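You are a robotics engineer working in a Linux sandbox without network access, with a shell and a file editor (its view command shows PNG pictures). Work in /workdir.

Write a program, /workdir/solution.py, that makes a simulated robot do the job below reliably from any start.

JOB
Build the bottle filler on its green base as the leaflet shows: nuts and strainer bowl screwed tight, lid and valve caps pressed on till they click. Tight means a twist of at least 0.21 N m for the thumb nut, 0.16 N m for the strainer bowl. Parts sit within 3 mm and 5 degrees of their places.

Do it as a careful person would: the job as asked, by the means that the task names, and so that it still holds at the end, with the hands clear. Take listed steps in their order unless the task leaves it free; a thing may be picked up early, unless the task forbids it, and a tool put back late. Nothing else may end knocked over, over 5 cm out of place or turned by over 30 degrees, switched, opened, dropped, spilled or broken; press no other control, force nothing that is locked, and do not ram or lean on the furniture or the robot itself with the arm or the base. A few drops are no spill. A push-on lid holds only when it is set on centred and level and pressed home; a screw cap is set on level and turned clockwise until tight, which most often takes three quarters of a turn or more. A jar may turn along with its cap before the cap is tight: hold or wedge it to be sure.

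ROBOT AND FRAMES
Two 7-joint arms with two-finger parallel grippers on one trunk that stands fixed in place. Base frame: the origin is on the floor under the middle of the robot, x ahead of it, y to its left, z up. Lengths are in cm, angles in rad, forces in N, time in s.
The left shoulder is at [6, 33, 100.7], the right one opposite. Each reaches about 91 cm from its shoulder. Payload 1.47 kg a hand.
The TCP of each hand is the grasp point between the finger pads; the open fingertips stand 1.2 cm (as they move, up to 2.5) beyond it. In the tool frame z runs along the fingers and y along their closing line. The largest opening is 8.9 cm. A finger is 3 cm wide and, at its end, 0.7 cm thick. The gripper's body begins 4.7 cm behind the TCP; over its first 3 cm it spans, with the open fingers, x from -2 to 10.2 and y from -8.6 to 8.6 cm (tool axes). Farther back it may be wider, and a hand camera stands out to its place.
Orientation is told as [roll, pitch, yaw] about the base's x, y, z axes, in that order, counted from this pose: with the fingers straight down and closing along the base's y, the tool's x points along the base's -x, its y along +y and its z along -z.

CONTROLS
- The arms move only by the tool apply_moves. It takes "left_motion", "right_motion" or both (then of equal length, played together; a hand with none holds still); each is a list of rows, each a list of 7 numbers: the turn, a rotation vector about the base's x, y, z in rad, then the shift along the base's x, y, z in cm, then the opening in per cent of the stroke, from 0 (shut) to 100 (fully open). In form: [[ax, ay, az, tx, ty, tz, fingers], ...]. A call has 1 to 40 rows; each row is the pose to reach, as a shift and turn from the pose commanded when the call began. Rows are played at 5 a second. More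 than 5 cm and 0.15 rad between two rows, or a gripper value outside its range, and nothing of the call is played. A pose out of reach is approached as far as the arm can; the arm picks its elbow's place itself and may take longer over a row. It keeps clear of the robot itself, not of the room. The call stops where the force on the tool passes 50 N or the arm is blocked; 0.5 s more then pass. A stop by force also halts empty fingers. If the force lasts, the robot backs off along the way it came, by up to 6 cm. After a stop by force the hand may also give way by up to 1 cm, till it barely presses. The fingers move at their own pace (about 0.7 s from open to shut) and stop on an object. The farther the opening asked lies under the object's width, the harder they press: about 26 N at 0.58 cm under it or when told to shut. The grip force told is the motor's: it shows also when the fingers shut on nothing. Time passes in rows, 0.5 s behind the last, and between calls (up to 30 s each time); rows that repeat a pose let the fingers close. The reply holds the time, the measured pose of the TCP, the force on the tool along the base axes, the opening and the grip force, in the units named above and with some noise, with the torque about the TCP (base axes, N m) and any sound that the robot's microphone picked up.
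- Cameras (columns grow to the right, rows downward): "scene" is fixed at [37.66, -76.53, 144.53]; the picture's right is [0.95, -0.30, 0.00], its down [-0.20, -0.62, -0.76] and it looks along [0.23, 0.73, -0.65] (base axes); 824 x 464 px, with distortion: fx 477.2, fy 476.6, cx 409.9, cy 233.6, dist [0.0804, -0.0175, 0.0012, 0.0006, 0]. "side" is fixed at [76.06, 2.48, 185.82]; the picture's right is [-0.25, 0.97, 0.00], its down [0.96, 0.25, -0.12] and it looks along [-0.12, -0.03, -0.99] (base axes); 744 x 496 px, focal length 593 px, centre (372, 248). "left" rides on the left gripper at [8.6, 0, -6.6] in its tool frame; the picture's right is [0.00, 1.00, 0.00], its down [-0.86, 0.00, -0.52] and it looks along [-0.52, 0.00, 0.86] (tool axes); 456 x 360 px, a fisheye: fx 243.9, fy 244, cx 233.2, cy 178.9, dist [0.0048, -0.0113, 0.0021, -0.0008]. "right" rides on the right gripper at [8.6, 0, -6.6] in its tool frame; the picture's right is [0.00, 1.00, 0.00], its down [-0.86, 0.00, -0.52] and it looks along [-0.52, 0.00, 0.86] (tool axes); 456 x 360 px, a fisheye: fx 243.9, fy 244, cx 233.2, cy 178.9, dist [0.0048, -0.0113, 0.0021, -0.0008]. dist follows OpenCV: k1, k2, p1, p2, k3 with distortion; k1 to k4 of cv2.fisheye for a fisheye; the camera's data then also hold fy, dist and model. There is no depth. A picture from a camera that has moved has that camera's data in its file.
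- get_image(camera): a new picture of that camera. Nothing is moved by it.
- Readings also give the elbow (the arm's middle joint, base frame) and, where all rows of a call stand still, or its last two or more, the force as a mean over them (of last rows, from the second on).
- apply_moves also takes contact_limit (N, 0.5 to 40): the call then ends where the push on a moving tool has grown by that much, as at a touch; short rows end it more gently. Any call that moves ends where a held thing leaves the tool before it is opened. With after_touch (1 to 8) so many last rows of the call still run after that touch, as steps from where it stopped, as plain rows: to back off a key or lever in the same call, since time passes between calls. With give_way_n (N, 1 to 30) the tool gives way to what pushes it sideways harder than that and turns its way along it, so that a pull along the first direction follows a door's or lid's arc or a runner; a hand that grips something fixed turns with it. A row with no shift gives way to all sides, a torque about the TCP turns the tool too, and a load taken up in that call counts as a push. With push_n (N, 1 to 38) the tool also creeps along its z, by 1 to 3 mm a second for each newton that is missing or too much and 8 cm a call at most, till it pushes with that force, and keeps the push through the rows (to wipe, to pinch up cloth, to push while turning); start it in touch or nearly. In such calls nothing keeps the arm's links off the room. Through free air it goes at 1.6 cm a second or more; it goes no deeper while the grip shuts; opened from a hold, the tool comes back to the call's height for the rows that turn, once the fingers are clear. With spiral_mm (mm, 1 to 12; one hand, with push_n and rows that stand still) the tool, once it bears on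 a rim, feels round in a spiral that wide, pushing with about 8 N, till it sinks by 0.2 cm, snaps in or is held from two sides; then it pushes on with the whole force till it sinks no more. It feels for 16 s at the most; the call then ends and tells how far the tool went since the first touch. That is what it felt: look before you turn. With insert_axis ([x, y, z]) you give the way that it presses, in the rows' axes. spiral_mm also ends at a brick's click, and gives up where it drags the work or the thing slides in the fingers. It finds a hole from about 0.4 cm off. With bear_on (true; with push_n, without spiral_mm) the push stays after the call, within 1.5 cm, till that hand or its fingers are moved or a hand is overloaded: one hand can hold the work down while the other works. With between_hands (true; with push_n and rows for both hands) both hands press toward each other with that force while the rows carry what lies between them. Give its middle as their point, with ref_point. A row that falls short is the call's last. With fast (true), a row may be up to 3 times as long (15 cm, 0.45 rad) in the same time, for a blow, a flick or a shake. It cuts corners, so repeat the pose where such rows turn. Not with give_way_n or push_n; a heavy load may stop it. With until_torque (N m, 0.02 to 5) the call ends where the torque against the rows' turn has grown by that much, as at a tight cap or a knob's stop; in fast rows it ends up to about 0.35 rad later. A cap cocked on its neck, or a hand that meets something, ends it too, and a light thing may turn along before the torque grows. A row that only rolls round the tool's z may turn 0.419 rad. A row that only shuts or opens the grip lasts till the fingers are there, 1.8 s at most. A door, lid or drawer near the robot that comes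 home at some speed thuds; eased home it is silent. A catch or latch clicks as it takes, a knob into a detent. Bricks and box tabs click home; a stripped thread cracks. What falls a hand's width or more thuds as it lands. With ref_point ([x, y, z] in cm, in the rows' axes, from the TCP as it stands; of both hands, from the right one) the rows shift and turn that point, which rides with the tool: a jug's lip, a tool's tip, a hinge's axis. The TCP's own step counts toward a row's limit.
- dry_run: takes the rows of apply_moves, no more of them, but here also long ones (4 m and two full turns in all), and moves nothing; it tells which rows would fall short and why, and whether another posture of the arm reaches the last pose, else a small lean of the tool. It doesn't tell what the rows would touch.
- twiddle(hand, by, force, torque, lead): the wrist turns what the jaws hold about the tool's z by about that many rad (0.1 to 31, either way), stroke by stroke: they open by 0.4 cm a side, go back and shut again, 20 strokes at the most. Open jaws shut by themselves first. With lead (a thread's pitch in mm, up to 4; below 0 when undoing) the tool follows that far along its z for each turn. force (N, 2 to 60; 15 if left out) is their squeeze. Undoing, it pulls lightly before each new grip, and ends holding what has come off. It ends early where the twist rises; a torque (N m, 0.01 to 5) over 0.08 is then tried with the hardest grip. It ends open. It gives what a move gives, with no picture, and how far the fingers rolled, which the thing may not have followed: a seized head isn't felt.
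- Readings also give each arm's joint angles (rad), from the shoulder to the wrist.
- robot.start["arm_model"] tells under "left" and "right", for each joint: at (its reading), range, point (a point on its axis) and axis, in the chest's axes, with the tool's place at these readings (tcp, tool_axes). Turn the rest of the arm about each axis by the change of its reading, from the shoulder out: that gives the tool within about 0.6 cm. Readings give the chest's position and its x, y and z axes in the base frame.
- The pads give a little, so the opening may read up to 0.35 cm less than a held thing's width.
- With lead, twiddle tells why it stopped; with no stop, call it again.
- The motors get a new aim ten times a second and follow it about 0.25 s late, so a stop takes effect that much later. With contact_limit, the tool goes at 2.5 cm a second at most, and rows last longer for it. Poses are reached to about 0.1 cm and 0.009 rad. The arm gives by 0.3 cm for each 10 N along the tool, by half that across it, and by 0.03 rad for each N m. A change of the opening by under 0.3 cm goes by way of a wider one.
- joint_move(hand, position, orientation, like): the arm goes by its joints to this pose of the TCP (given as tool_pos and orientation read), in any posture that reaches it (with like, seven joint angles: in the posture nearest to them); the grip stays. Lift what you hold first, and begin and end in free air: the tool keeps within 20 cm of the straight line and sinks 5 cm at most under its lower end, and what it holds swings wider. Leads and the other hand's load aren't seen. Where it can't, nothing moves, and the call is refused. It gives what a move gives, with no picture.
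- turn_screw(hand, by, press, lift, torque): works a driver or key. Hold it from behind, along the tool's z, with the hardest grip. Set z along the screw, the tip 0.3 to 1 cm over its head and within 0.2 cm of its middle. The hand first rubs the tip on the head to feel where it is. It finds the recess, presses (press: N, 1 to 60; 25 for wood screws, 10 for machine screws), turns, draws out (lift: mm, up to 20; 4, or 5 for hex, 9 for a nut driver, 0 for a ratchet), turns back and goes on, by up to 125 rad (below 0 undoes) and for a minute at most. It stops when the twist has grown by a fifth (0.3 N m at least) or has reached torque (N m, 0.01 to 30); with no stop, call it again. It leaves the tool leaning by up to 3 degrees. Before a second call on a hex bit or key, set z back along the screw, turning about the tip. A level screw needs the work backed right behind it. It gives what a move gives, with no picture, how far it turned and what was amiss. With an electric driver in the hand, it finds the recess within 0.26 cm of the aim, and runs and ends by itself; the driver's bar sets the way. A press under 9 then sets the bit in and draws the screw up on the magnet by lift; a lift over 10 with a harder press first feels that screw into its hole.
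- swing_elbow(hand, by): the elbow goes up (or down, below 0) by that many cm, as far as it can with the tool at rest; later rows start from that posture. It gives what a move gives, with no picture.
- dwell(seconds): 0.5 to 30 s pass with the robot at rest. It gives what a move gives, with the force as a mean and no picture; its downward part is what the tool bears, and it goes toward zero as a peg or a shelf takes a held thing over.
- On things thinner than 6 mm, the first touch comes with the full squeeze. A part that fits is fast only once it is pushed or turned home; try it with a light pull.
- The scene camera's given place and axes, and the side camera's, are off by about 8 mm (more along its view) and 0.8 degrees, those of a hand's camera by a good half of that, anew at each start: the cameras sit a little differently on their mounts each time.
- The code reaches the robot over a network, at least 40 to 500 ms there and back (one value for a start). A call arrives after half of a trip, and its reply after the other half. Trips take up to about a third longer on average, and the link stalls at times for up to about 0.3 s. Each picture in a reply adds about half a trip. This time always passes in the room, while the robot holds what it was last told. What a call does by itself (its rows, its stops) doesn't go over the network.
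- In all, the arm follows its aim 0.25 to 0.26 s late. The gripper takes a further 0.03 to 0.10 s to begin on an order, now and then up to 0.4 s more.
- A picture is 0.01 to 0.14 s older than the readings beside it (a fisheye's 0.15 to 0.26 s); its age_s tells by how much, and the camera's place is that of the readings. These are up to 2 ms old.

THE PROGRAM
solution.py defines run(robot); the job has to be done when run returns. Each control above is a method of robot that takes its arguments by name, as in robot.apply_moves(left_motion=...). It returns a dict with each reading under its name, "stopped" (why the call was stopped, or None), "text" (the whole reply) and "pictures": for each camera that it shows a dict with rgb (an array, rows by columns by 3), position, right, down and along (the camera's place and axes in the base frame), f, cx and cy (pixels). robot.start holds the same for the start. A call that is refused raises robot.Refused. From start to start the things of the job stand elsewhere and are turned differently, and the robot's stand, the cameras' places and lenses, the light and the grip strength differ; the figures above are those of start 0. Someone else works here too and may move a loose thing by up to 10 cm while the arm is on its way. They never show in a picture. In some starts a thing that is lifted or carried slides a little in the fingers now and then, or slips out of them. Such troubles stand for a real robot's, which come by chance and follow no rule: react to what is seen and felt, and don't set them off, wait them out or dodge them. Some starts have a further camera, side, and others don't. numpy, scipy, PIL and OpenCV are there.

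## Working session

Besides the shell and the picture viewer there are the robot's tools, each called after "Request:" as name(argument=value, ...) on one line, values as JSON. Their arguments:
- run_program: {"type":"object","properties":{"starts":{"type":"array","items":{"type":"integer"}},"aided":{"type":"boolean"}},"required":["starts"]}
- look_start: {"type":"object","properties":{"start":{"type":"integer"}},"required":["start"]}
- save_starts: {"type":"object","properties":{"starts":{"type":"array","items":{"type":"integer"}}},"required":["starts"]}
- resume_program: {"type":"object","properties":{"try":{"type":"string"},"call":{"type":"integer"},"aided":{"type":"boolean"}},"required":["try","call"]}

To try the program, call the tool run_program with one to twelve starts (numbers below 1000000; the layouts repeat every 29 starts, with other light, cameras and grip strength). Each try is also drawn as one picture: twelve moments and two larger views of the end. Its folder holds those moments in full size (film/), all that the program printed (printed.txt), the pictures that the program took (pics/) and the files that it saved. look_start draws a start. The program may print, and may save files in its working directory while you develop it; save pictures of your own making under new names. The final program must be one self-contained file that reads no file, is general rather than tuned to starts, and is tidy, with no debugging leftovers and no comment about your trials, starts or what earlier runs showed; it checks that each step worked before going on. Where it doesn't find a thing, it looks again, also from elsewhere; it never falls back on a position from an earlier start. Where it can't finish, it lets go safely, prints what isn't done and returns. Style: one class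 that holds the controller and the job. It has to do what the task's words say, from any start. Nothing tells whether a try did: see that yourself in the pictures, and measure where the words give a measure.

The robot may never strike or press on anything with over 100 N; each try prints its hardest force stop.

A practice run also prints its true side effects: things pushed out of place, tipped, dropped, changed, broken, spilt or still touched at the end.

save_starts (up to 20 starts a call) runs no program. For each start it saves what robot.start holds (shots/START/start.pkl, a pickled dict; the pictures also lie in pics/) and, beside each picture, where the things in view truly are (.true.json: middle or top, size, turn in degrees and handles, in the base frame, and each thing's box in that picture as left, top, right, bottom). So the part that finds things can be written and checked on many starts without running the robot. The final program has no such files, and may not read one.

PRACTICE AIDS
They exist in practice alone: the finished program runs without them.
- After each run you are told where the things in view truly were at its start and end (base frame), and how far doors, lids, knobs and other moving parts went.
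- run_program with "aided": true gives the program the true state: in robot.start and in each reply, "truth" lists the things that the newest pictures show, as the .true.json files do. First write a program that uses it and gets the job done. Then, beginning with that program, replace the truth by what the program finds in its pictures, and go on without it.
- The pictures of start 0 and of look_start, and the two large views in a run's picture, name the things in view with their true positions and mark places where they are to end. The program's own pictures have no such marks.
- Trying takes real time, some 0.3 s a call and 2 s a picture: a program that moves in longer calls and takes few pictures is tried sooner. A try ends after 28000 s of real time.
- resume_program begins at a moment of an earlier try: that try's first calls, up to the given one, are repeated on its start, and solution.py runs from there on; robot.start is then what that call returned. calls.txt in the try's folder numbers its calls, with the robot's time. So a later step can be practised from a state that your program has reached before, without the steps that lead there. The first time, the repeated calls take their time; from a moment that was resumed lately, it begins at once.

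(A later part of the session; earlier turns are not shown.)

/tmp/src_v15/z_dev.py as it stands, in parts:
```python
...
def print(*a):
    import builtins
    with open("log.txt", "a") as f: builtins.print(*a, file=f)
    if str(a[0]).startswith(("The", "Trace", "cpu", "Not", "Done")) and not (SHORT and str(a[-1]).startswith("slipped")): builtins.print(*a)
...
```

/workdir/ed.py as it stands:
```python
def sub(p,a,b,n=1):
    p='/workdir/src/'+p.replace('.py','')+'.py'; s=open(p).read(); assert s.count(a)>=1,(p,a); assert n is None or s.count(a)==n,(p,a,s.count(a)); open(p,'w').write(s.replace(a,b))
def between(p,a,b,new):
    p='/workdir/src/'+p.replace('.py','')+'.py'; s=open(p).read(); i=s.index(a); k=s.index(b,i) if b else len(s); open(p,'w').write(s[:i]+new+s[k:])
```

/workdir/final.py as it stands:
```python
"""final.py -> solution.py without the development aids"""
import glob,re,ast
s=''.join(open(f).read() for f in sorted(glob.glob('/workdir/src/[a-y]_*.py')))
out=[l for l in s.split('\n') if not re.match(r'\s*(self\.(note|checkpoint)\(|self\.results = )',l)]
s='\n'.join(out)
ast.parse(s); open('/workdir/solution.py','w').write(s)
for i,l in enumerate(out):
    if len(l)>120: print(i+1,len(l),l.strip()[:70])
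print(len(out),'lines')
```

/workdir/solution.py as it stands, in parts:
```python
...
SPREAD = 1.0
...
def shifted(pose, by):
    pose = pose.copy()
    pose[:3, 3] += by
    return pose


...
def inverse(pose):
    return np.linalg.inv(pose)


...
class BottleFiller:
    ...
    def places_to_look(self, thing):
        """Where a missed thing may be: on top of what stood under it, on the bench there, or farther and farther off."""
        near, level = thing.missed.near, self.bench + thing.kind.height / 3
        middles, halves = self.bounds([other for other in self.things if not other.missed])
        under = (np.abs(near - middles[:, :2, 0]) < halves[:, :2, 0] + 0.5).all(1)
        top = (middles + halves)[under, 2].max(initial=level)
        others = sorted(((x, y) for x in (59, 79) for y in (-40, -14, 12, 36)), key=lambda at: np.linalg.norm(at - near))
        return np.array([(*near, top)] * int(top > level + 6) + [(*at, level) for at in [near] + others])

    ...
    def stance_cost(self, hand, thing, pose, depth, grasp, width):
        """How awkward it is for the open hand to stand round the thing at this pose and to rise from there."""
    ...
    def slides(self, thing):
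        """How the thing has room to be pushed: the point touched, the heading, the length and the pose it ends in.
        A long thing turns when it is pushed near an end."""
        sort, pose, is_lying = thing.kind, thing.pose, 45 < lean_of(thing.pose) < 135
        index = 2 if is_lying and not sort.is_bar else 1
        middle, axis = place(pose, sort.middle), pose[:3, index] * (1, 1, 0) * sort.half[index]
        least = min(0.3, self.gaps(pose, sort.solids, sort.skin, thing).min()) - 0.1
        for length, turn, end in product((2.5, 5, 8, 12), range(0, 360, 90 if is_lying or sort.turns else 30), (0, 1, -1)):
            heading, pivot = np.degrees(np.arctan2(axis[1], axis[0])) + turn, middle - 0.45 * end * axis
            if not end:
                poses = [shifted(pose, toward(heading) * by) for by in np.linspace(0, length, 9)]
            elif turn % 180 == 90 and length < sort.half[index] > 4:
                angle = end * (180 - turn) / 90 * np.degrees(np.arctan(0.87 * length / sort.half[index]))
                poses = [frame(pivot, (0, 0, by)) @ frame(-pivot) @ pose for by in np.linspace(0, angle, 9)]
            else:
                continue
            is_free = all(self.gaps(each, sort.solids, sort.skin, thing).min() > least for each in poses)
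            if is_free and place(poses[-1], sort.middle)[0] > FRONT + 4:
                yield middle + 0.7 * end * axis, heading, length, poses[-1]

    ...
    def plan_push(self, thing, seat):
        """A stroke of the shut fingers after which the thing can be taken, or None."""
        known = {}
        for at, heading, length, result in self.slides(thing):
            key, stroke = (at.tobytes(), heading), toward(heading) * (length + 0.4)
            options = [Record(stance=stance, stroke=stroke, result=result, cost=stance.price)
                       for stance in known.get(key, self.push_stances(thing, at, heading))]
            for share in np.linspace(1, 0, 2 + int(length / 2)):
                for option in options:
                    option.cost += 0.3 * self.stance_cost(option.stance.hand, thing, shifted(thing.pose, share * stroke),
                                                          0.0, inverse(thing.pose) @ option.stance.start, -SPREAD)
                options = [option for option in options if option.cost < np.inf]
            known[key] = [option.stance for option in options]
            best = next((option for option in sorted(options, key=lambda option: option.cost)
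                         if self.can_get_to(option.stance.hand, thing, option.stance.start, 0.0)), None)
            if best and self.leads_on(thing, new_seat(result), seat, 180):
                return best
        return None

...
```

```bash
cd /workdir && export OMP_NUM_THREADS=1 OPENBLAS_NUM_THREADS=1 && python3 - <<'E'
from ed import *
sub('c_move','on top of what stood under it, on the bench there, or farther and farther off.','on top of what stood under it, on the bench there, or ever farther off.')
sub('c_move','''        others = sorted(((x, y) for x in (59, 79) for y in (-40, -14, 12, 36)), key=lambda at: np.linalg.norm(at - near))''','''        others = sorted(product((59, 79), (-40, -14, 12, 36)), key=lambda at: np.linalg.norm(at - near))''')
sub('d_job','''        for length, turn, end in product((2.5, 5, 8, 12), range(0, 360, 90 if is_lying or sort.turns else 30), (0, 1, -1)):''','''        turns = range(0, 360, 90 if is_lying or sort.turns else 30)
        for length, turn, end in product((2.5, 5, 8, 12), turns, (0, 1, -1)):''')
sub('d_job','''                for option in options:
                    option.cost += 0.3 * self.stance_cost(option.stance.hand, thing, shifted(thing.pose, share * stroke),
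                                                          0.0, inverse(thing.pose) @ option.stance.start, -SPREAD)
''','''                pose = shifted(thing.pose, share * stroke)
                for option in options:
                    touch = inverse(thing.pose) @ option.stance.start
                    option.cost += 0.3 * self.stance_cost(option.stance.hand, thing, pose, 0.0, touch, -SPREAD)
''')
E
python3 final.py; python3 - <<'E'
import ast,re
s=open('/workdir/solution.py').read(); t=ast.parse(s)
names=[n.name for n in ast.walk(t) if isinstance(n,ast.FunctionDef)]+[x.id for n in t.body if isinstance(n,ast.Assign) for x in n.targets]+[a.asname or a.name for n in t.body if isinstance(n,(ast.Import,ast.ImportFrom)) for a in n.names]
print('unused',[n for n in names if len(re.findall(r'\b'+n+r'\b',s))<2])
for f in ast.walk(t):
    if isinstance(f,ast.FunctionDef):
        st={x.id for x in ast.walk(f) if isinstance(x,ast.Name) and isinstance(x.ctx,ast.Store)}|{a.arg for a in f.args.args}; ld={x.id for x in ast.walk(f) if isinstance(x,ast.Name) and isinstance(x.ctx,ast.Load)}
        if st-ld-{'_','self'}: print(f.name,st-ld-{'_','self'})
E
cp solution.py /tmp/final_a.py; rm -rf /tmp/src_v16; cp -r src /tmp/src_v16
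```

```text
2001 lines
unused ['run', '__init__']
press_home {'thing'}
```

Request:
run_program(starts=[111,112,113,114,115,116,117,118,119,120,121,122])

```text
start 111: the program ran to its end; ended at 1415 s after 653 calls; force stops 0; side effects: none; picture: runs/042_start111/film.png
truly, at the start (base frame, cm): drip pan middle [56.3, 28.3, 74.9], turned -90.0 degrees; bottle nest middle [66.8, 34.0, 75.4], turned -87.0 degrees; sample bottle middle [75.3, 40.7, 78.1], turned -89.0 degrees; sample bottle middle [81.0, 33.8, 78.1], turned -69.0 degrees; sample bottle middle [73.0, 23.6, 78.1], turned -101.0 degrees; filler column middle [73.0, -22.5, 83.1], turned -90.0 degrees; filler column middle [73.0, -27.7, 83.1], turned -90.0 degrees; manifold middle [56.7, 2.6, 75.9], turned -93.0 degrees; filling spout middle [73.0, -32.7, 79.3], turned -90.0 degrees; filling spout middle [73.0, -37.5, 79.3], turned -90.0 degrees; filling spout middle [73.0, -42.3, 79.3], turned -90.0 degrees; strainer middle [54.7, -28.0, 75.9], turned -94.0 degrees; thumb nut middle [80.5, 16.9, 74.8], turned -88.0 degrees; thumb nut middle [83.3, 0.1, 74.8], turned -116.0 degrees; valve cap middle [63.8, -21.8, 75.0], turned -81.0 degrees; valve cap middle [60.4, -30.6, 75.0], turned -98.0 degrees
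truly, at the end (base frame, cm): drip pan middle [69.6, -2.5, 75.9], turned -90.0 degrees; bottle nest middle [69.6, -2.6, 76.8], turned -90.0 degrees; sample bottle middle [69.6, -8.1, 79.9], turned -119.0 degrees; sample bottle middle [69.5, 2.9, 79.9], turned -129.0 degrees; sample bottle middle [69.5, -2.7, 79.9], turned -140.0 degrees; filler column middle [69.5, -12.5, 83.5], turned -92.0 degrees; filler column middle [69.5, 14.5, 83.5], turned 180.0 degrees; manifold middle [69.6, 1.1, 89.9], turned -90.0 degrees; filling spout middle [69.6, 3.0, 88.9], turned -78.0 degrees; filling spout middle [69.6, -2.4, 88.9], turned -100.0 degrees; filling spout middle [69.5, -7.9, 88.9], turned -56.0 degrees; strainer middle [69.7, 8.9, 94.4], turned -131.0 degrees; thumb nut middle [69.5, -12.5, 91.4], turned -134.0 degrees; thumb nut middle [69.5, 14.5, 91.4], turned -173.0 degrees; valve cap middle [69.6, -2.4, 93.0], turned -26.0 degrees; valve cap middle [69.6, 3.0, 93.0], turned -57.0 degrees
Done: the bottle filler is built.

start 112: the program ran to its end; ended at 1980 s after 955 calls; force stops 0; side effects: none; picture: runs/042_start112/film.png
truly, at the start (base frame, cm): drip pan middle [56.1, 26.1, 74.9], turned -75.0 degrees; bottle nest middle [66.9, 31.9, 75.4], turned -91.0 degrees; sample bottle middle [82.6, 26.6, 78.1], turned -54.0 degrees; sample bottle middle [74.7, 33.7, 78.1], turned -69.0 degrees; sample bottle middle [73.0, 21.6, 78.1], turned -103.0 degrees; filler column middle [73.0, -22.5, 83.1], turned -90.0 degrees; filler column middle [73.0, -27.7, 83.1], turned -90.0 degrees; manifold middle [57.1, -1.4, 75.9], turned -76.0 degrees; filling spout middle [73.0, -32.7, 79.3], turned -90.0 degrees; filling spout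 middle [73.0, -37.5, 79.3], turned -90.0 degrees; filling spout middle [73.0, -42.3, 79.3], turned -90.0 degrees; strainer middle [57.3, -30.8, 75.9], turned -71.0 degrees; thumb nut middle [77.9, 10.6, 74.8], turned -81.0 degrees; thumb nut middle [81.7, 1.7, 74.8], turned -64.0 degrees; valve cap middle [65.4, -21.5, 75.0], turned -98.0 degrees; valve cap middle [65.2, -26.8, 75.0], turned -69.0 degrees
truly, at the end (base frame, cm): drip pan middle [69.4, -2.5, 75.9], turned -90.0 degrees; bottle nest middle [69.5, -2.4, 76.8], turned 90.0 degrees; sample bottle middle [69.5, 3.1, 79.9], turned -101.0 degrees; sample bottle middle [69.5, -8.0, 79.9], turned -97.0 degrees; sample bottle middle [69.5, -2.5, 79.9], turned -143.0 degrees; filler column middle [69.5, -12.5, 83.5], turned 89.0 degrees; filler column middle [69.5, 14.5, 83.5], turned 179.0 degrees; manifold middle [69.5, 1.1, 89.9], turned -90.0 degrees; filling spout middle [69.5, 3.0, 88.9], turned -102.0 degrees; filling spout middle [69.4, -2.4, 88.9], turned -79.0 degrees; filling spout middle [69.4, -7.9, 88.9], turned -32.0 degrees; strainer middle [69.5, 8.9, 94.4], turned -134.0 degrees; thumb nut middle [69.5, -12.5, 91.4], turned -103.0 degrees; thumb nut middle [69.5, 14.5, 91.4], turned -126.0 degrees; valve cap middle [69.4, -7.9, 93.0], turned -47.0 degrees; valve cap middle [69.4, -2.4, 93.0], turned 130.0 degrees
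The column slipped out of the fingers.
The thumb nut slipped out of the fingers.
The strainer bowl slipped out of the fingers.
Done: the bottle filler is built.

start 113: the program ran to its end; ended at 1654 s after 817 calls; force stops 0; side effects: none; picture: runs/042_start113/film.png
truly, at the start (base frame, cm): drip pan middle [55.9, 30.0, 74.9], turned -89.0 degrees; bottle nest middle [65.0, 31.3, 75.4], turned -91.0 degrees; sample bottle middle [76.2, 36.0, 78.1], turned -112.0 degrees; sample bottle middle [77.2, 28.8, 78.1], turned -85.0 degrees; sample bottle middle [78.0, 23.3, 78.1], turned -57.0 degrees; filler column middle [73.0, -22.5, 83.1], turned -90.0 degrees; filler column middle [73.0, -27.7, 83.1], turned -90.0 degrees; manifold middle [57.9, -2.7, 75.9], turned -82.0 degrees; filling spout middle [73.0, -32.7, 79.3], turned -90.0 degrees; filling spout middle [73.0, -37.5, 79.3], turned -90.0 degrees; filling spout middle [73.0, -42.3, 79.3], turned -90.0 degrees; strainer middle [56.1, -29.5, 75.9], turned -85.0 degrees; thumb nut middle [81.6, 14.5, 74.8], turned -126.0 degrees; thumb nut middle [84.7, -2.8, 74.8], turned -81.0 degrees; valve cap middle [67.1, -24.3, 75.0], turned -69.0 degrees; valve cap middle [63.0, -30.5, 75.0], turned -80.0 degrees
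truly, at the end (base frame, cm): drip pan middle [69.6, -2.6, 75.9], turned -90.0 degrees; bottle nest middle [69.6, -2.5, 76.8], turned -90.0 degrees; sample bottle middle [69.6, -8.1, 79.9], turned -141.0 degrees; sample bottle middle [69.6, -2.6, 79.9], turned -92.0 degrees; sample bottle middle [69.6, 2.9, 79.9], turned -106.0 degrees; filler column middle [69.5, -12.5, 83.5], turned -91.0 degrees; filler column middle [69.5, 14.5, 83.5], turned 178.0 degrees; manifold middle [69.5, 1.1, 89.9], turned -90.0 degrees; filling spout middle [69.4, 3.0, 88.9], turned 79.0 degrees; filling spout middle [69.5, -2.4, 88.9], turned -106.0 degrees; filling spout middle [69.5, -8.0, 88.9], turned -39.0 degrees; strainer middle [69.5, 8.8, 94.4], turned -116.0 degrees; thumb nut middle [69.5, -12.5, 91.4], turned -116.0 degrees; thumb nut middle [69.5, 14.5, 91.4], turned -141.0 degrees; valve cap middle [69.5, -8.0, 93.0], turned -9.0 degrees; valve cap middle [69.5, -2.4, 93.0], turned -30.0 degrees
The manifold slipped out of the fingers.
The spout slipped out of the fingers.
The spout slipped out of the fingers.
Done: the bottle filler is built.

start 114: the program ran to its end; ended at 1402 s after 662 calls; force stops 0; side effects: none; picture: runs/042_start114/film.png
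truly, at the start (base frame, cm): drip pan middle [55.8, 29.0, 74.9], turned -86.0 degrees; bottle nest middle [67.4, 35.5, 75.4], turned -94.0 degrees; sample bottle middle [79.9, 37.5, 78.1], turned -107.0 degrees; sample bottle middle [78.3, 25.1, 78.1], turned -104.0 degrees; sample bottle middle [72.9, 24.1, 78.1], turned -95.0 degrees; filler column middle [73.0, -22.5, 83.1], turned -90.0 degrees; filler column middle [73.0, -27.7, 83.1], turned -90.0 degrees; manifold middle [57.4, -0.8, 75.9], turned -77.0 degrees; filling spout middle [73.0, -32.7, 79.3], turned -90.0 degrees; filling spout middle [73.0, -37.5, 79.3], turned -90.0 degrees; filling spout middle [73.0, -42.3, 79.3], turned -90.0 degrees; strainer middle [56.3, -31.5, 75.9], turned -113.0 degrees; thumb nut middle [78.3, 17.4, 74.8], turned -73.0 degrees; thumb nut middle [82.6, -1.6, 74.8], turned -66.0 degrees; valve cap middle [66.5, -25.1, 75.0], turned -69.0 degrees; valve cap middle [62.4, -31.0, 75.0], turned -89.0 degrees
truly, at the end (base frame, cm): drip pan middle [69.5, -2.4, 75.9], turned -90.0 degrees; bottle nest middle [69.5, -2.5, 76.8], turned -90.0 degrees; sample bottle middle [69.5, -8.1, 79.9], turned -137.0 degrees; sample bottle middle [69.5, -2.5, 79.9], turned -155.0 degrees; sample bottle middle [69.4, 3.0, 79.9], turned -124.0 degrees; filler column middle [69.5, -12.5, 83.5], turned -92.0 degrees; filler column middle [69.5, 14.5, 83.5], turned 178.0 degrees; manifold middle [69.6, 1.1, 89.9], turned -90.0 degrees; filling spout middle [69.6, 3.0, 88.9], turned -90.0 degrees; filling spout middle [69.6, -2.4, 88.9], turned -100.0 degrees; filling spout middle [69.5, -8.0, 88.9], turned -90.0 degrees; strainer middle [69.5, 8.9, 94.4], turned -139.0 degrees; thumb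 nut middle [69.5, -12.5, 91.4], turned -91.0 degrees; thumb nut middle [69.5, 14.5, 91.4], turned -115.0 degrees; valve cap middle [69.5, -8.0, 93.0], turned -8.0 degrees; valve cap middle [69.6, -2.4, 93.0], turned -59.0 degrees
The column slipped out of the fingers.
Done: the bottle filler is built.

start 115: the program ran to its end; ended at 1387 s after 645 calls; force stops 0; side effects: none; picture: runs/042_start115/film.png
truly, at the start (base frame, cm): drip pan middle [57.0, 31.0, 74.9], turned -101.0 degrees; bottle nest middle [66.8, 31.1, 75.4], turned -88.0 degrees; sample bottle middle [75.2, 39.5, 78.1], turned -60.0 degrees; sample bottle middle [81.8, 23.7, 78.1], turned -81.0 degrees; sample bottle middle [74.2, 23.9, 78.1], turned -114.0 degrees; filler column middle [73.0, -22.5, 83.1], turned -90.0 degrees; filler column middle [73.0, -27.7, 83.1], turned -90.0 degrees; manifold middle [57.0, -0.5, 75.9], turned -87.0 degrees; filling spout middle [73.0, -32.7, 79.3], turned -90.0 degrees; filling spout middle [73.0, -37.5, 79.3], turned -90.0 degrees; filling spout middle [73.0, -42.3, 79.3], turned -90.0 degrees; strainer middle [54.5, -33.0, 75.9], turned -98.0 degrees; thumb nut middle [79.2, 11.0, 74.8], turned -53.0 degrees; thumb nut middle [81.3, -1.5, 74.8], turned -72.0 degrees; valve cap middle [65.4, -18.5, 75.0], turned -106.0 degrees; valve cap middle [64.2, -24.8, 75.0], turned -68.0 degrees
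truly, at the end (base frame, cm): drip pan middle [69.5, -2.5, 75.9], turned -90.0 degrees; bottle nest middle [69.6, -2.6, 76.8], turned -90.0 degrees; sample bottle middle [69.6, -8.1, 79.9], turned -91.0 degrees; sample bottle middle [69.6, 2.9, 79.9], turned -141.0 degrees; sample bottle middle [69.6, -2.6, 79.9], turned -154.0 degrees; filler column middle [69.5, -12.5, 83.5], turned -92.0 degrees; filler column middle [69.5, 14.5, 83.5], turned 178.0 degrees; manifold middle [69.5, 1.0, 89.9], turned -90.0 degrees; filling spout middle [69.5, 3.0, 88.9], turned -89.0 degrees; filling spout middle [69.5, -2.5, 88.9], turned -100.0 degrees; filling spout middle [69.5, -8.1, 88.9], turned -40.0 degrees; strainer middle [69.4, 8.8, 94.4], turned -117.0 degrees; thumb nut middle [69.5, -12.5, 91.4], turned -46.0 degrees; thumb nut middle [69.5, 14.5, 91.4], turned -123.0 degrees; valve cap middle [69.5, -8.1, 93.0], turned -125.0 degrees; valve cap middle [69.5, 3.0, 93.0], turned -67.0 degrees
Done: the bottle filler is built.

start 116: the program ran to its end; ended at 1873 s after 742 calls; force stops 0; side effects: none; picture: runs/042_start116/film.png
truly, at the start (base frame, cm): drip pan middle [57.9, 32.0, 74.9], turned -90.0 degrees; bottle nest middle [65.6, 28.0, 75.4], turned -89.0 degrees; sample bottle middle [75.2, 40.5, 78.1], turned -56.0 degrees; sample bottle middle [72.9, 30.6, 78.1], turned -89.0 degrees; sample bottle middle [74.5, 22.8, 78.1], turned -90.0 degrees; filler column middle [73.0, -22.5, 83.1], turned -90.0 degrees; filler column middle [73.0, -27.7, 83.1], turned -90.0 degrees; manifold middle [56.5, 1.2, 75.9], turned -87.0 degrees; filling spout middle [73.0, -32.7, 79.3], turned -90.0 degrees; filling spout middle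 [73.0, -37.5, 79.3], turned -90.0 degrees; filling spout middle [73.0, -42.3, 79.3], turned -90.0 degrees; strainer middle [56.3, -32.5, 75.9], turned -75.0 degrees; thumb nut middle [80.9, -1.6, 74.8], turned -95.0 degrees; thumb nut middle [78.2, 5.4, 74.8], turned -98.0 degrees; valve cap middle [62.7, -26.0, 75.0], turned -90.0 degrees; valve cap middle [64.4, -33.4, 75.0], turned -93.0 degrees
truly, at the end (base frame, cm): drip pan middle [69.6, -2.5, 75.9], turned -90.0 degrees; bottle nest middle [69.6, -2.6, 76.8], turned 90.0 degrees; sample bottle middle [69.6, -8.0, 79.9], turned -86.0 degrees; sample bottle middle [69.7, 3.0, 79.9], turned -119.0 degrees; sample bottle middle [69.6, -2.6, 79.9], turned -130.0 degrees; filler column middle [69.5, -12.5, 83.5], turned -92.0 degrees; filler column middle [69.5, 14.5, 83.5], turned 179.0 degrees; manifold middle [69.6, 1.1, 89.9], turned -90.0 degrees; filling spout middle [69.6, 3.1, 88.9], turned -113.0 degrees; filling spout middle [69.6, -2.4, 88.9], turned -101.0 degrees; filling spout middle [69.6, -8.0, 88.9], turned -82.0 degrees; strainer middle [69.5, 8.9, 94.4], turned 10.0 degrees; thumb nut middle [69.5, 14.5, 91.4], turned -138.0 degrees; thumb nut middle [69.5, -12.5, 91.4], turned -135.0 degrees; valve cap middle [69.6, 3.1, 93.0], turned -90.0 degrees; valve cap middle [69.6, -2.4, 93.0], turned -63.0 degrees
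The column slipped out of the fingers.
The spout slipped out of the fingers.
Done: the bottle filler is built.

start 117: the program ran to its end; ended at 1597 s after 775 calls; force stops 0; side effects: none; picture: runs/042_start117/film.png
truly, at the start (base frame, cm): drip pan middle [57.6, 27.5, 74.9], turned -96.0 degrees; bottle nest middle [67.8, 27.6, 75.4], turned -91.0 degrees; sample bottle middle [75.7, 40.2, 78.1], turned -110.0 degrees; sample bottle middle [75.0, 32.0, 78.1], turned -121.0 degrees; sample bottle middle [78.4, 24.5, 78.1], turned -97.0 degrees; filler column middle [73.0, -22.5, 83.1], turned -90.0 degrees; filler column middle [73.0, -27.7, 83.1], turned -90.0 degrees; manifold middle [55.8, 2.3, 75.9], turned -85.0 degrees; filling spout middle [73.0, -32.7, 79.3], turned -90.0 degrees; filling spout middle [73.0, -37.5, 79.3], turned -90.0 degrees; filling spout middle [73.0, -42.3, 79.3], turned -90.0 degrees; strainer middle [57.1, -30.2, 75.9], turned -82.0 degrees; thumb nut middle [79.9, 10.6, 74.8], turned -108.0 degrees; thumb nut middle [79.1, -0.4, 74.8], turned -112.0 degrees; valve cap middle [66.1, -24.8, 75.0], turned -103.0 degrees; valve cap middle [64.9, -32.0, 75.0], turned -84.0 degrees
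truly, at the end (base frame, cm): drip pan middle [69.5, -2.4, 75.9], turned -90.0 degrees; bottle nest middle [69.6, -2.4, 76.8], turned -90.0 degrees; sample bottle middle [69.6, -2.4, 79.9], turned -151.0 degrees; sample bottle middle [69.6, 3.1, 79.9], turned -152.0 degrees; sample bottle middle [69.6, -8.0, 79.9], turned -118.0 degrees; filler column middle [69.5, -12.5, 83.5], turned -92.0 degrees; filler column middle [69.5, 14.5, 83.5], turned 178.0 degrees; manifold middle [69.5, 1.0, 89.9], turned -90.0 degrees; filling spout middle [69.5, 3.1, 88.9], turned -90.0 degrees; filling spout middle [69.6, -2.5, 88.9], turned -100.0 degrees; filling spout middle [69.6, -8.0, 88.9], turned -51.0 degrees; strainer middle [69.5, 8.9, 94.4], turned -101.0 degrees; thumb nut middle [69.5, -12.5, 91.4], turned -104.0 degrees; thumb nut middle [69.5, 14.5, 91.4], turned -146.0 degrees; valve cap middle [69.6, -2.5, 93.0], turned -53.0 degrees; valve cap middle [69.6, -8.0, 93.0], turned -44.0 degrees
Done: the bottle filler is built.

start 118: the program ran to its end; ended at 1559 s after 694 calls; force stops 0; side effects: none; picture: runs/042_start118/film.png
truly, at the start (base frame, cm): drip pan middle [56.9, 32.2, 74.9], turned -87.0 degrees; bottle nest middle [65.4, 31.6, 75.4], turned -97.0 degrees; sample bottle middle [73.2, 42.8, 78.1], turned -93.0 degrees; sample bottle middle [77.9, 30.3, 78.1], turned -61.0 degrees; sample bottle middle [75.1, 22.9, 78.1], turned -91.0 degrees; filler column middle [73.0, -22.5, 83.1], turned -90.0 degrees; filler column middle [73.0, -27.7, 83.1], turned -90.0 degrees; manifold middle [55.4, 4.0, 75.9], turned -93.0 degrees; filling spout middle [73.0, -32.7, 79.3], turned -90.0 degrees; filling spout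 middle [73.0, -37.5, 79.3], turned -90.0 degrees; filling spout middle [73.0, -42.3, 79.3], turned -90.0 degrees; strainer middle [58.9, -31.4, 75.9], turned -113.0 degrees; thumb nut middle [82.4, 15.1, 74.8], turned -122.0 degrees; thumb nut middle [83.1, -1.6, 74.8], turned -77.0 degrees; valve cap middle [63.8, -20.4, 75.0], turned -82.0 degrees; valve cap middle [67.0, -28.8, 75.0], turned -83.0 degrees
truly, at the end (base frame, cm): drip pan middle [69.5, -2.6, 75.9], turned -90.0 degrees; bottle nest middle [69.5, -2.6, 76.8], turned -90.0 degrees; sample bottle middle [69.6, -8.2, 79.9], turned -121.0 degrees; sample bottle middle [69.5, 2.9, 79.9], turned -111.0 degrees; sample bottle middle [69.6, -2.7, 79.9], turned -91.0 degrees; filler column middle [69.5, -12.5, 83.5], turned -92.0 degrees; filler column middle [69.5, 14.5, 83.5], turned 179.0 degrees; manifold middle [69.5, 1.0, 89.9], turned -90.0 degrees; filling spout middle [69.5, 3.0, 88.9], turned -90.0 degrees; filling spout middle [69.6, -2.4, 88.9], turned -101.0 degrees; filling spout middle [69.6, -8.0, 88.9], turned -81.0 degrees; strainer middle [69.4, 8.8, 94.4], turned -135.0 degrees; thumb nut middle [69.5, -12.5, 91.4], turned 165.0 degrees; thumb nut middle [69.5, 14.5, 91.4], turned -138.0 degrees; valve cap middle [69.6, -8.0, 93.0], turned -12.0 degrees; valve cap middle [69.6, -2.4, 93.0], turned -33.0 degrees
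Done: the bottle filler is built.

start 119: the program ran to its end; ended at 1882 s after 925 calls; force stops 0; side effects: none; picture: runs/042_start119/film.png
truly, at the start (base frame, cm): drip pan middle [56.6, 33.3, 74.9], turned -90.0 degrees; bottle nest middle [66.1, 31.0, 75.4], turned -88.0 degrees; sample bottle middle [71.2, 42.9, 78.1], turned -98.0 degrees; sample bottle middle [76.7, 31.8, 78.1], turned -59.0 degrees; sample bottle middle [73.3, 21.6, 78.1], turned -77.0 degrees; filler column middle [73.0, -22.5, 83.1], turned -90.0 degrees; filler column middle [73.0, -27.7, 83.1], turned -90.0 degrees; manifold middle [56.0, -1.2, 75.9], turned -85.0 degrees; filling spout middle [73.0, -32.7, 79.3], turned -90.0 degrees; filling spout middle [73.0, -37.5, 79.3], turned -90.0 degrees; filling spout middle [73.0, -42.3, 79.3], turned -90.0 degrees; strainer middle [59.4, -31.7, 75.9], turned -78.0 degrees; thumb nut middle [78.5, 13.5, 74.8], turned -107.0 degrees; thumb nut middle [85.0, 1.0, 74.8], turned -61.0 degrees; valve cap middle [66.1, -23.1, 75.0], turned -70.0 degrees; valve cap middle [78.7, -17.6, 75.0], turned -129.0 degrees
truly, at the end (base frame, cm): drip pan middle [69.6, -2.5, 75.9], turned 90.0 degrees; bottle nest middle [69.6, -2.4, 76.8], turned -90.0 degrees; sample bottle middle [69.7, -8.0, 79.9], turned -128.0 degrees; sample bottle middle [69.6, 3.0, 79.9], turned -98.0 degrees; sample bottle middle [69.6, -2.5, 79.9], turned -117.0 degrees; filler column middle [69.5, -12.5, 83.5], turned -92.0 degrees; filler column middle [69.5, 14.5, 83.5], turned 178.0 degrees; manifold middle [69.6, 1.0, 89.9], turned -90.0 degrees; filling spout middle [69.5, 3.0, 88.9], turned -90.0 degrees; filling spout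 middle [69.5, -2.5, 88.9], turned -100.0 degrees; filling spout middle [69.5, -8.0, 88.9], turned -40.0 degrees; strainer middle [69.6, 8.8, 94.4], turned -98.0 degrees; thumb nut middle [69.5, -12.5, 91.4], turned -133.0 degrees; thumb nut middle [69.5, 14.5, 91.4], turned -134.0 degrees; valve cap middle [69.5, -2.5, 93.0], turned -20.0 degrees; valve cap middle [69.5, 3.0, 93.0], turned -99.0 degrees
The drip pan slipped out of the fingers.
The drip pan slipped out of the fingers.
The valve cap slipped out of the fingers.
Done: the bottle filler is built.

start 120: the program ran to its end; ended at 1505 s after 679 calls; force stops 0; side effects: none; picture: runs/042_start120/film.png
truly, at the start (base frame, cm): drip pan middle [56.6, 33.3, 74.9], turned -95.0 degrees; bottle nest middle [65.6, 33.0, 75.4], turned -85.0 degrees; sample bottle middle [73.4, 37.7, 78.1], turned -123.0 degrees; sample bottle middle [78.8, 23.7, 78.1], turned -103.0 degrees; sample bottle middle [73.6, 22.9, 78.1], turned -96.0 degrees; filler column middle [73.0, -22.5, 83.1], turned -90.0 degrees; filler column middle [73.0, -27.7, 83.1], turned -90.0 degrees; manifold middle [57.7, -2.7, 75.9], turned -85.0 degrees; filling spout middle [73.0, -32.7, 79.3], turned -90.0 degrees; filling spout middle [73.0, -37.5, 79.3], turned -90.0 degrees; filling spout middle [73.0, -42.3, 79.3], turned -90.0 degrees; strainer middle [55.8, -33.0, 75.9], turned -91.0 degrees; thumb nut middle [79.7, 15.0, 74.8], turned -89.0 degrees; thumb nut middle [79.1, -9.7, 74.8], turned -122.0 degrees; valve cap middle [65.4, -25.2, 75.0], turned -100.0 degrees; valve cap middle [65.8, -32.1, 75.0], turned -73.0 degrees
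truly, at the end (base frame, cm): drip pan middle [69.5, -2.5, 75.9], turned -90.0 degrees; bottle nest middle [69.5, -2.5, 76.8], turned 90.0 degrees; sample bottle middle [69.5, -8.0, 79.9], turned -152.0 degrees; sample bottle middle [69.5, -2.5, 79.9], turned -153.0 degrees; sample bottle middle [69.6, 3.0, 79.9], turned -126.0 degrees; filler column middle [69.5, -12.5, 83.5], turned -92.0 degrees; filler column middle [69.5, 14.5, 83.5], turned 178.0 degrees; manifold middle [69.6, 1.0, 89.9], turned -90.0 degrees; filling spout middle [69.6, 3.0, 88.9], turned -89.0 degrees; filling spout middle [69.5, -2.6, 88.9], turned -100.0 degrees; filling spout middle [69.6, -8.0, 88.9], turned -50.0 degrees; thumb nut middle [69.5, -12.5, 91.4], turned -83.0 degrees; thumb nut middle [69.5, 14.5, 91.4], turned -109.0 degrees; valve cap middle [69.5, -2.6, 93.0], turned -49.0 degrees; valve cap middle [69.6, -8.0, 93.0], turned -2.0 degrees; valve cap middle [69.6, 3.0, 93.0], turned -78.0 degrees
Done: the bottle filler is built.

start 121: the program ran to its end; ended at 1963 s after 817 calls; force stops 0; side effects: none; picture: runs/042_start121/film.png
truly, at the start (base frame, cm): drip pan middle [58.2, 31.4, 74.9], turned -89.0 degrees; bottle nest middle [66.4, 33.3, 75.4], turned -91.0 degrees; sample bottle middle [72.6, 36.7, 78.1], turned -93.0 degrees; sample bottle middle [72.8, 29.4, 78.1], turned -109.0 degrees; sample bottle middle [74.0, 21.2, 78.1], turned -106.0 degrees; filler column middle [73.0, -22.5, 83.1], turned -90.0 degrees; filler column middle [73.0, -27.7, 83.1], turned -90.0 degrees; manifold middle [56.0, 2.6, 75.9], turned -81.0 degrees; filling spout middle [73.0, -32.7, 79.3], turned -90.0 degrees; filling spout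 middle [73.0, -37.5, 79.3], turned -90.0 degrees; filling spout middle [73.0, -42.3, 79.3], turned -90.0 degrees; strainer middle [56.7, -28.6, 75.9], turned -95.0 degrees; thumb nut middle [85.2, 6.9, 74.8], turned -88.0 degrees; thumb nut middle [78.8, -3.5, 74.8], turned -59.0 degrees; valve cap middle [66.7, -23.6, 75.0], turned -119.0 degrees; valve cap middle [64.6, -31.2, 75.0], turned -73.0 degrees
truly, at the end (base frame, cm): drip pan middle [69.5, -2.5, 75.9], turned -90.0 degrees; bottle nest middle [69.5, -2.6, 76.8], turned -91.0 degrees; sample bottle middle [69.5, -8.0, 79.9], turned -114.0 degrees; sample bottle middle [69.6, -2.6, 79.9], turned -149.0 degrees; sample bottle middle [69.7, 3.0, 79.9], turned -117.0 degrees; filler column middle [69.5, -12.5, 83.5], turned -92.0 degrees; filler column middle [69.5, 14.5, 83.5], turned 178.0 degrees; manifold middle [69.6, 0.9, 89.9], turned -90.0 degrees; filling spout middle [69.5, 3.0, 88.9], turned 164.0 degrees; filling spout middle [69.5, -2.6, 88.9], turned -99.0 degrees; filling spout middle [69.6, -8.1, 88.9], turned -50.0 degrees; strainer middle [69.6, 8.7, 94.4], turned -124.0 degrees; thumb nut middle [69.5, -12.5, 91.4], turned -66.0 degrees; thumb nut middle [69.5, 14.5, 91.4], turned -78.0 degrees; valve cap middle [69.5, -2.6, 93.0], turned -70.0 degrees; valve cap middle [69.5, 3.0, 93.0], turned -33.0 degrees
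The bottle nest slipped out of the fingers.
The spout slipped out of the fingers.
Done: the bottle filler is built.

start 122: the program ran to its end; ended at 1541 s after 689 calls; force stops 0; side effects: none; picture: runs/042_start122/film.png
truly, at the start (base frame, cm): drip pan middle [56.4, 28.6, 74.9], turned -89.0 degrees; bottle nest middle [66.1, 31.0, 75.4], turned -82.0 degrees; sample bottle middle [78.5, 38.2, 78.1], turned -90.0 degrees; sample bottle middle [80.0, 29.3, 78.1], turned -87.0 degrees; sample bottle middle [75.4, 26.9, 78.1], turned -93.0 degrees; filler column middle [73.0, -22.5, 83.1], turned -90.0 degrees; filler column middle [73.0, -27.7, 83.1], turned -90.0 degrees; manifold middle [59.2, -0.9, 75.9], turned -86.0 degrees; filling spout middle [73.0, -32.7, 79.3], turned -90.0 degrees; filling spout middle [73.0, -37.5, 79.3], turned -90.0 degrees; filling spout middle [73.0, -42.3, 79.3], turned -90.0 degrees; strainer middle [56.7, -33.1, 75.9], turned -84.0 degrees; thumb nut middle [79.7, 17.5, 74.8], turned -68.0 degrees; thumb nut middle [78.5, 2.3, 74.8], turned -84.0 degrees; valve cap middle [66.0, -23.7, 75.0], turned -103.0 degrees; valve cap middle [66.5, -32.9, 75.0], turned -96.0 degrees
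truly, at the end (base frame, cm): drip pan middle [69.5, -2.6, 75.9], turned -90.0 degrees; bottle nest middle [69.6, -2.6, 76.8], turned -90.0 degrees; sample bottle middle [69.7, -8.2, 79.9], turned -120.0 degrees; sample bottle middle [69.6, 2.9, 79.9], turned -147.0 degrees; sample bottle middle [69.7, -2.6, 79.9], turned -163.0 degrees; filler column middle [69.5, -12.5, 83.5], turned -92.0 degrees; filler column middle [69.5, 14.5, 83.5], turned 179.0 degrees; manifold middle [69.5, 1.1, 89.9], turned -90.0 degrees; filling spout middle [69.5, 3.1, 88.9], turned -42.0 degrees; filling spout middle [69.5, -2.4, 88.9], turned -103.0 degrees; filling spout middle [69.6, -7.9, 88.9], turned -38.0 degrees; strainer middle [69.4, 8.8, 94.4], turned -104.0 degrees; thumb nut middle [69.5, -12.5, 91.4], turned -113.0 degrees; thumb nut middle [69.5, 14.5, 91.4], turned -122.0 degrees; valve cap middle [69.5, -2.4, 93.0], turned -48.0 degrees; valve cap middle [69.6, -7.9, 93.0], turned -35.0 degrees
The spout slipped out of the fingers.
Done: the bottle filler is built.
```

```bash
cd /workdir; ls runs/042_start111 runs/042_start111/film; ls runs/042_start111/pics | tail -4; cat > /tmp/ends.py <<'E'
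import sys,glob,cv2,numpy as np
ims=[]
for d in sorted(glob.glob('/workdir/runs/'+sys.argv[1])):
    f=sorted(glob.glob(d+'/pics/*.png'),key=lambda f:int(f.split('/')[-1].split('_')[0]))[-2]
    im=cv2.imread(f)[20:300,40:456]; cv2.putText(im,d.split('start')[-1],(3,14),0,.5,(0,255,255),2); ims.append(im)
while len(ims)%4: ims.append(ims[0]*0)
cv2.imwrite('/workdir/v/ends.png',np.vstack([np.hstack(ims[i:i+4]) for i in range(0,len(ims),4)]))
E
python3 /tmp/ends.py '042*'; tail -3 runs/042_start111/calls.txt | cut -c1-200; grep -h twiddle runs/042_start111/calls.txt | cut -c1-250
```

```text
runs/042_start111:
calls.txt
film
film.png
pics
printed.txt
solution.py

runs/042_start111/film:
00_0s.png
01_39s.png
02_78s.png
03_128s.png
04_184s.png
05_261s.png
06_408s.png
07_623s.png
08_909s.png
09_1079s.png
10_1263s.png
11_1415s.png
700_left.json
700_left.png
708_right.json
708_right.png
651 1409.3 s get_image
652 1414.0 s apply_moves
653 1415.1 s apply_moves
342 570.5 s twiddle
344 623.1 s twiddle
346 679.4 s twiddle
348 692.3 s twiddle
388 800.6 s twiddle
390 860.2 s twiddle
392 908.8 s twiddle
394 922.0 s twiddle
430 1023.0 s twiddle
432 1049.6 s twiddle
434 1062.2 s twiddle
```

View /workdir/v/ends.png

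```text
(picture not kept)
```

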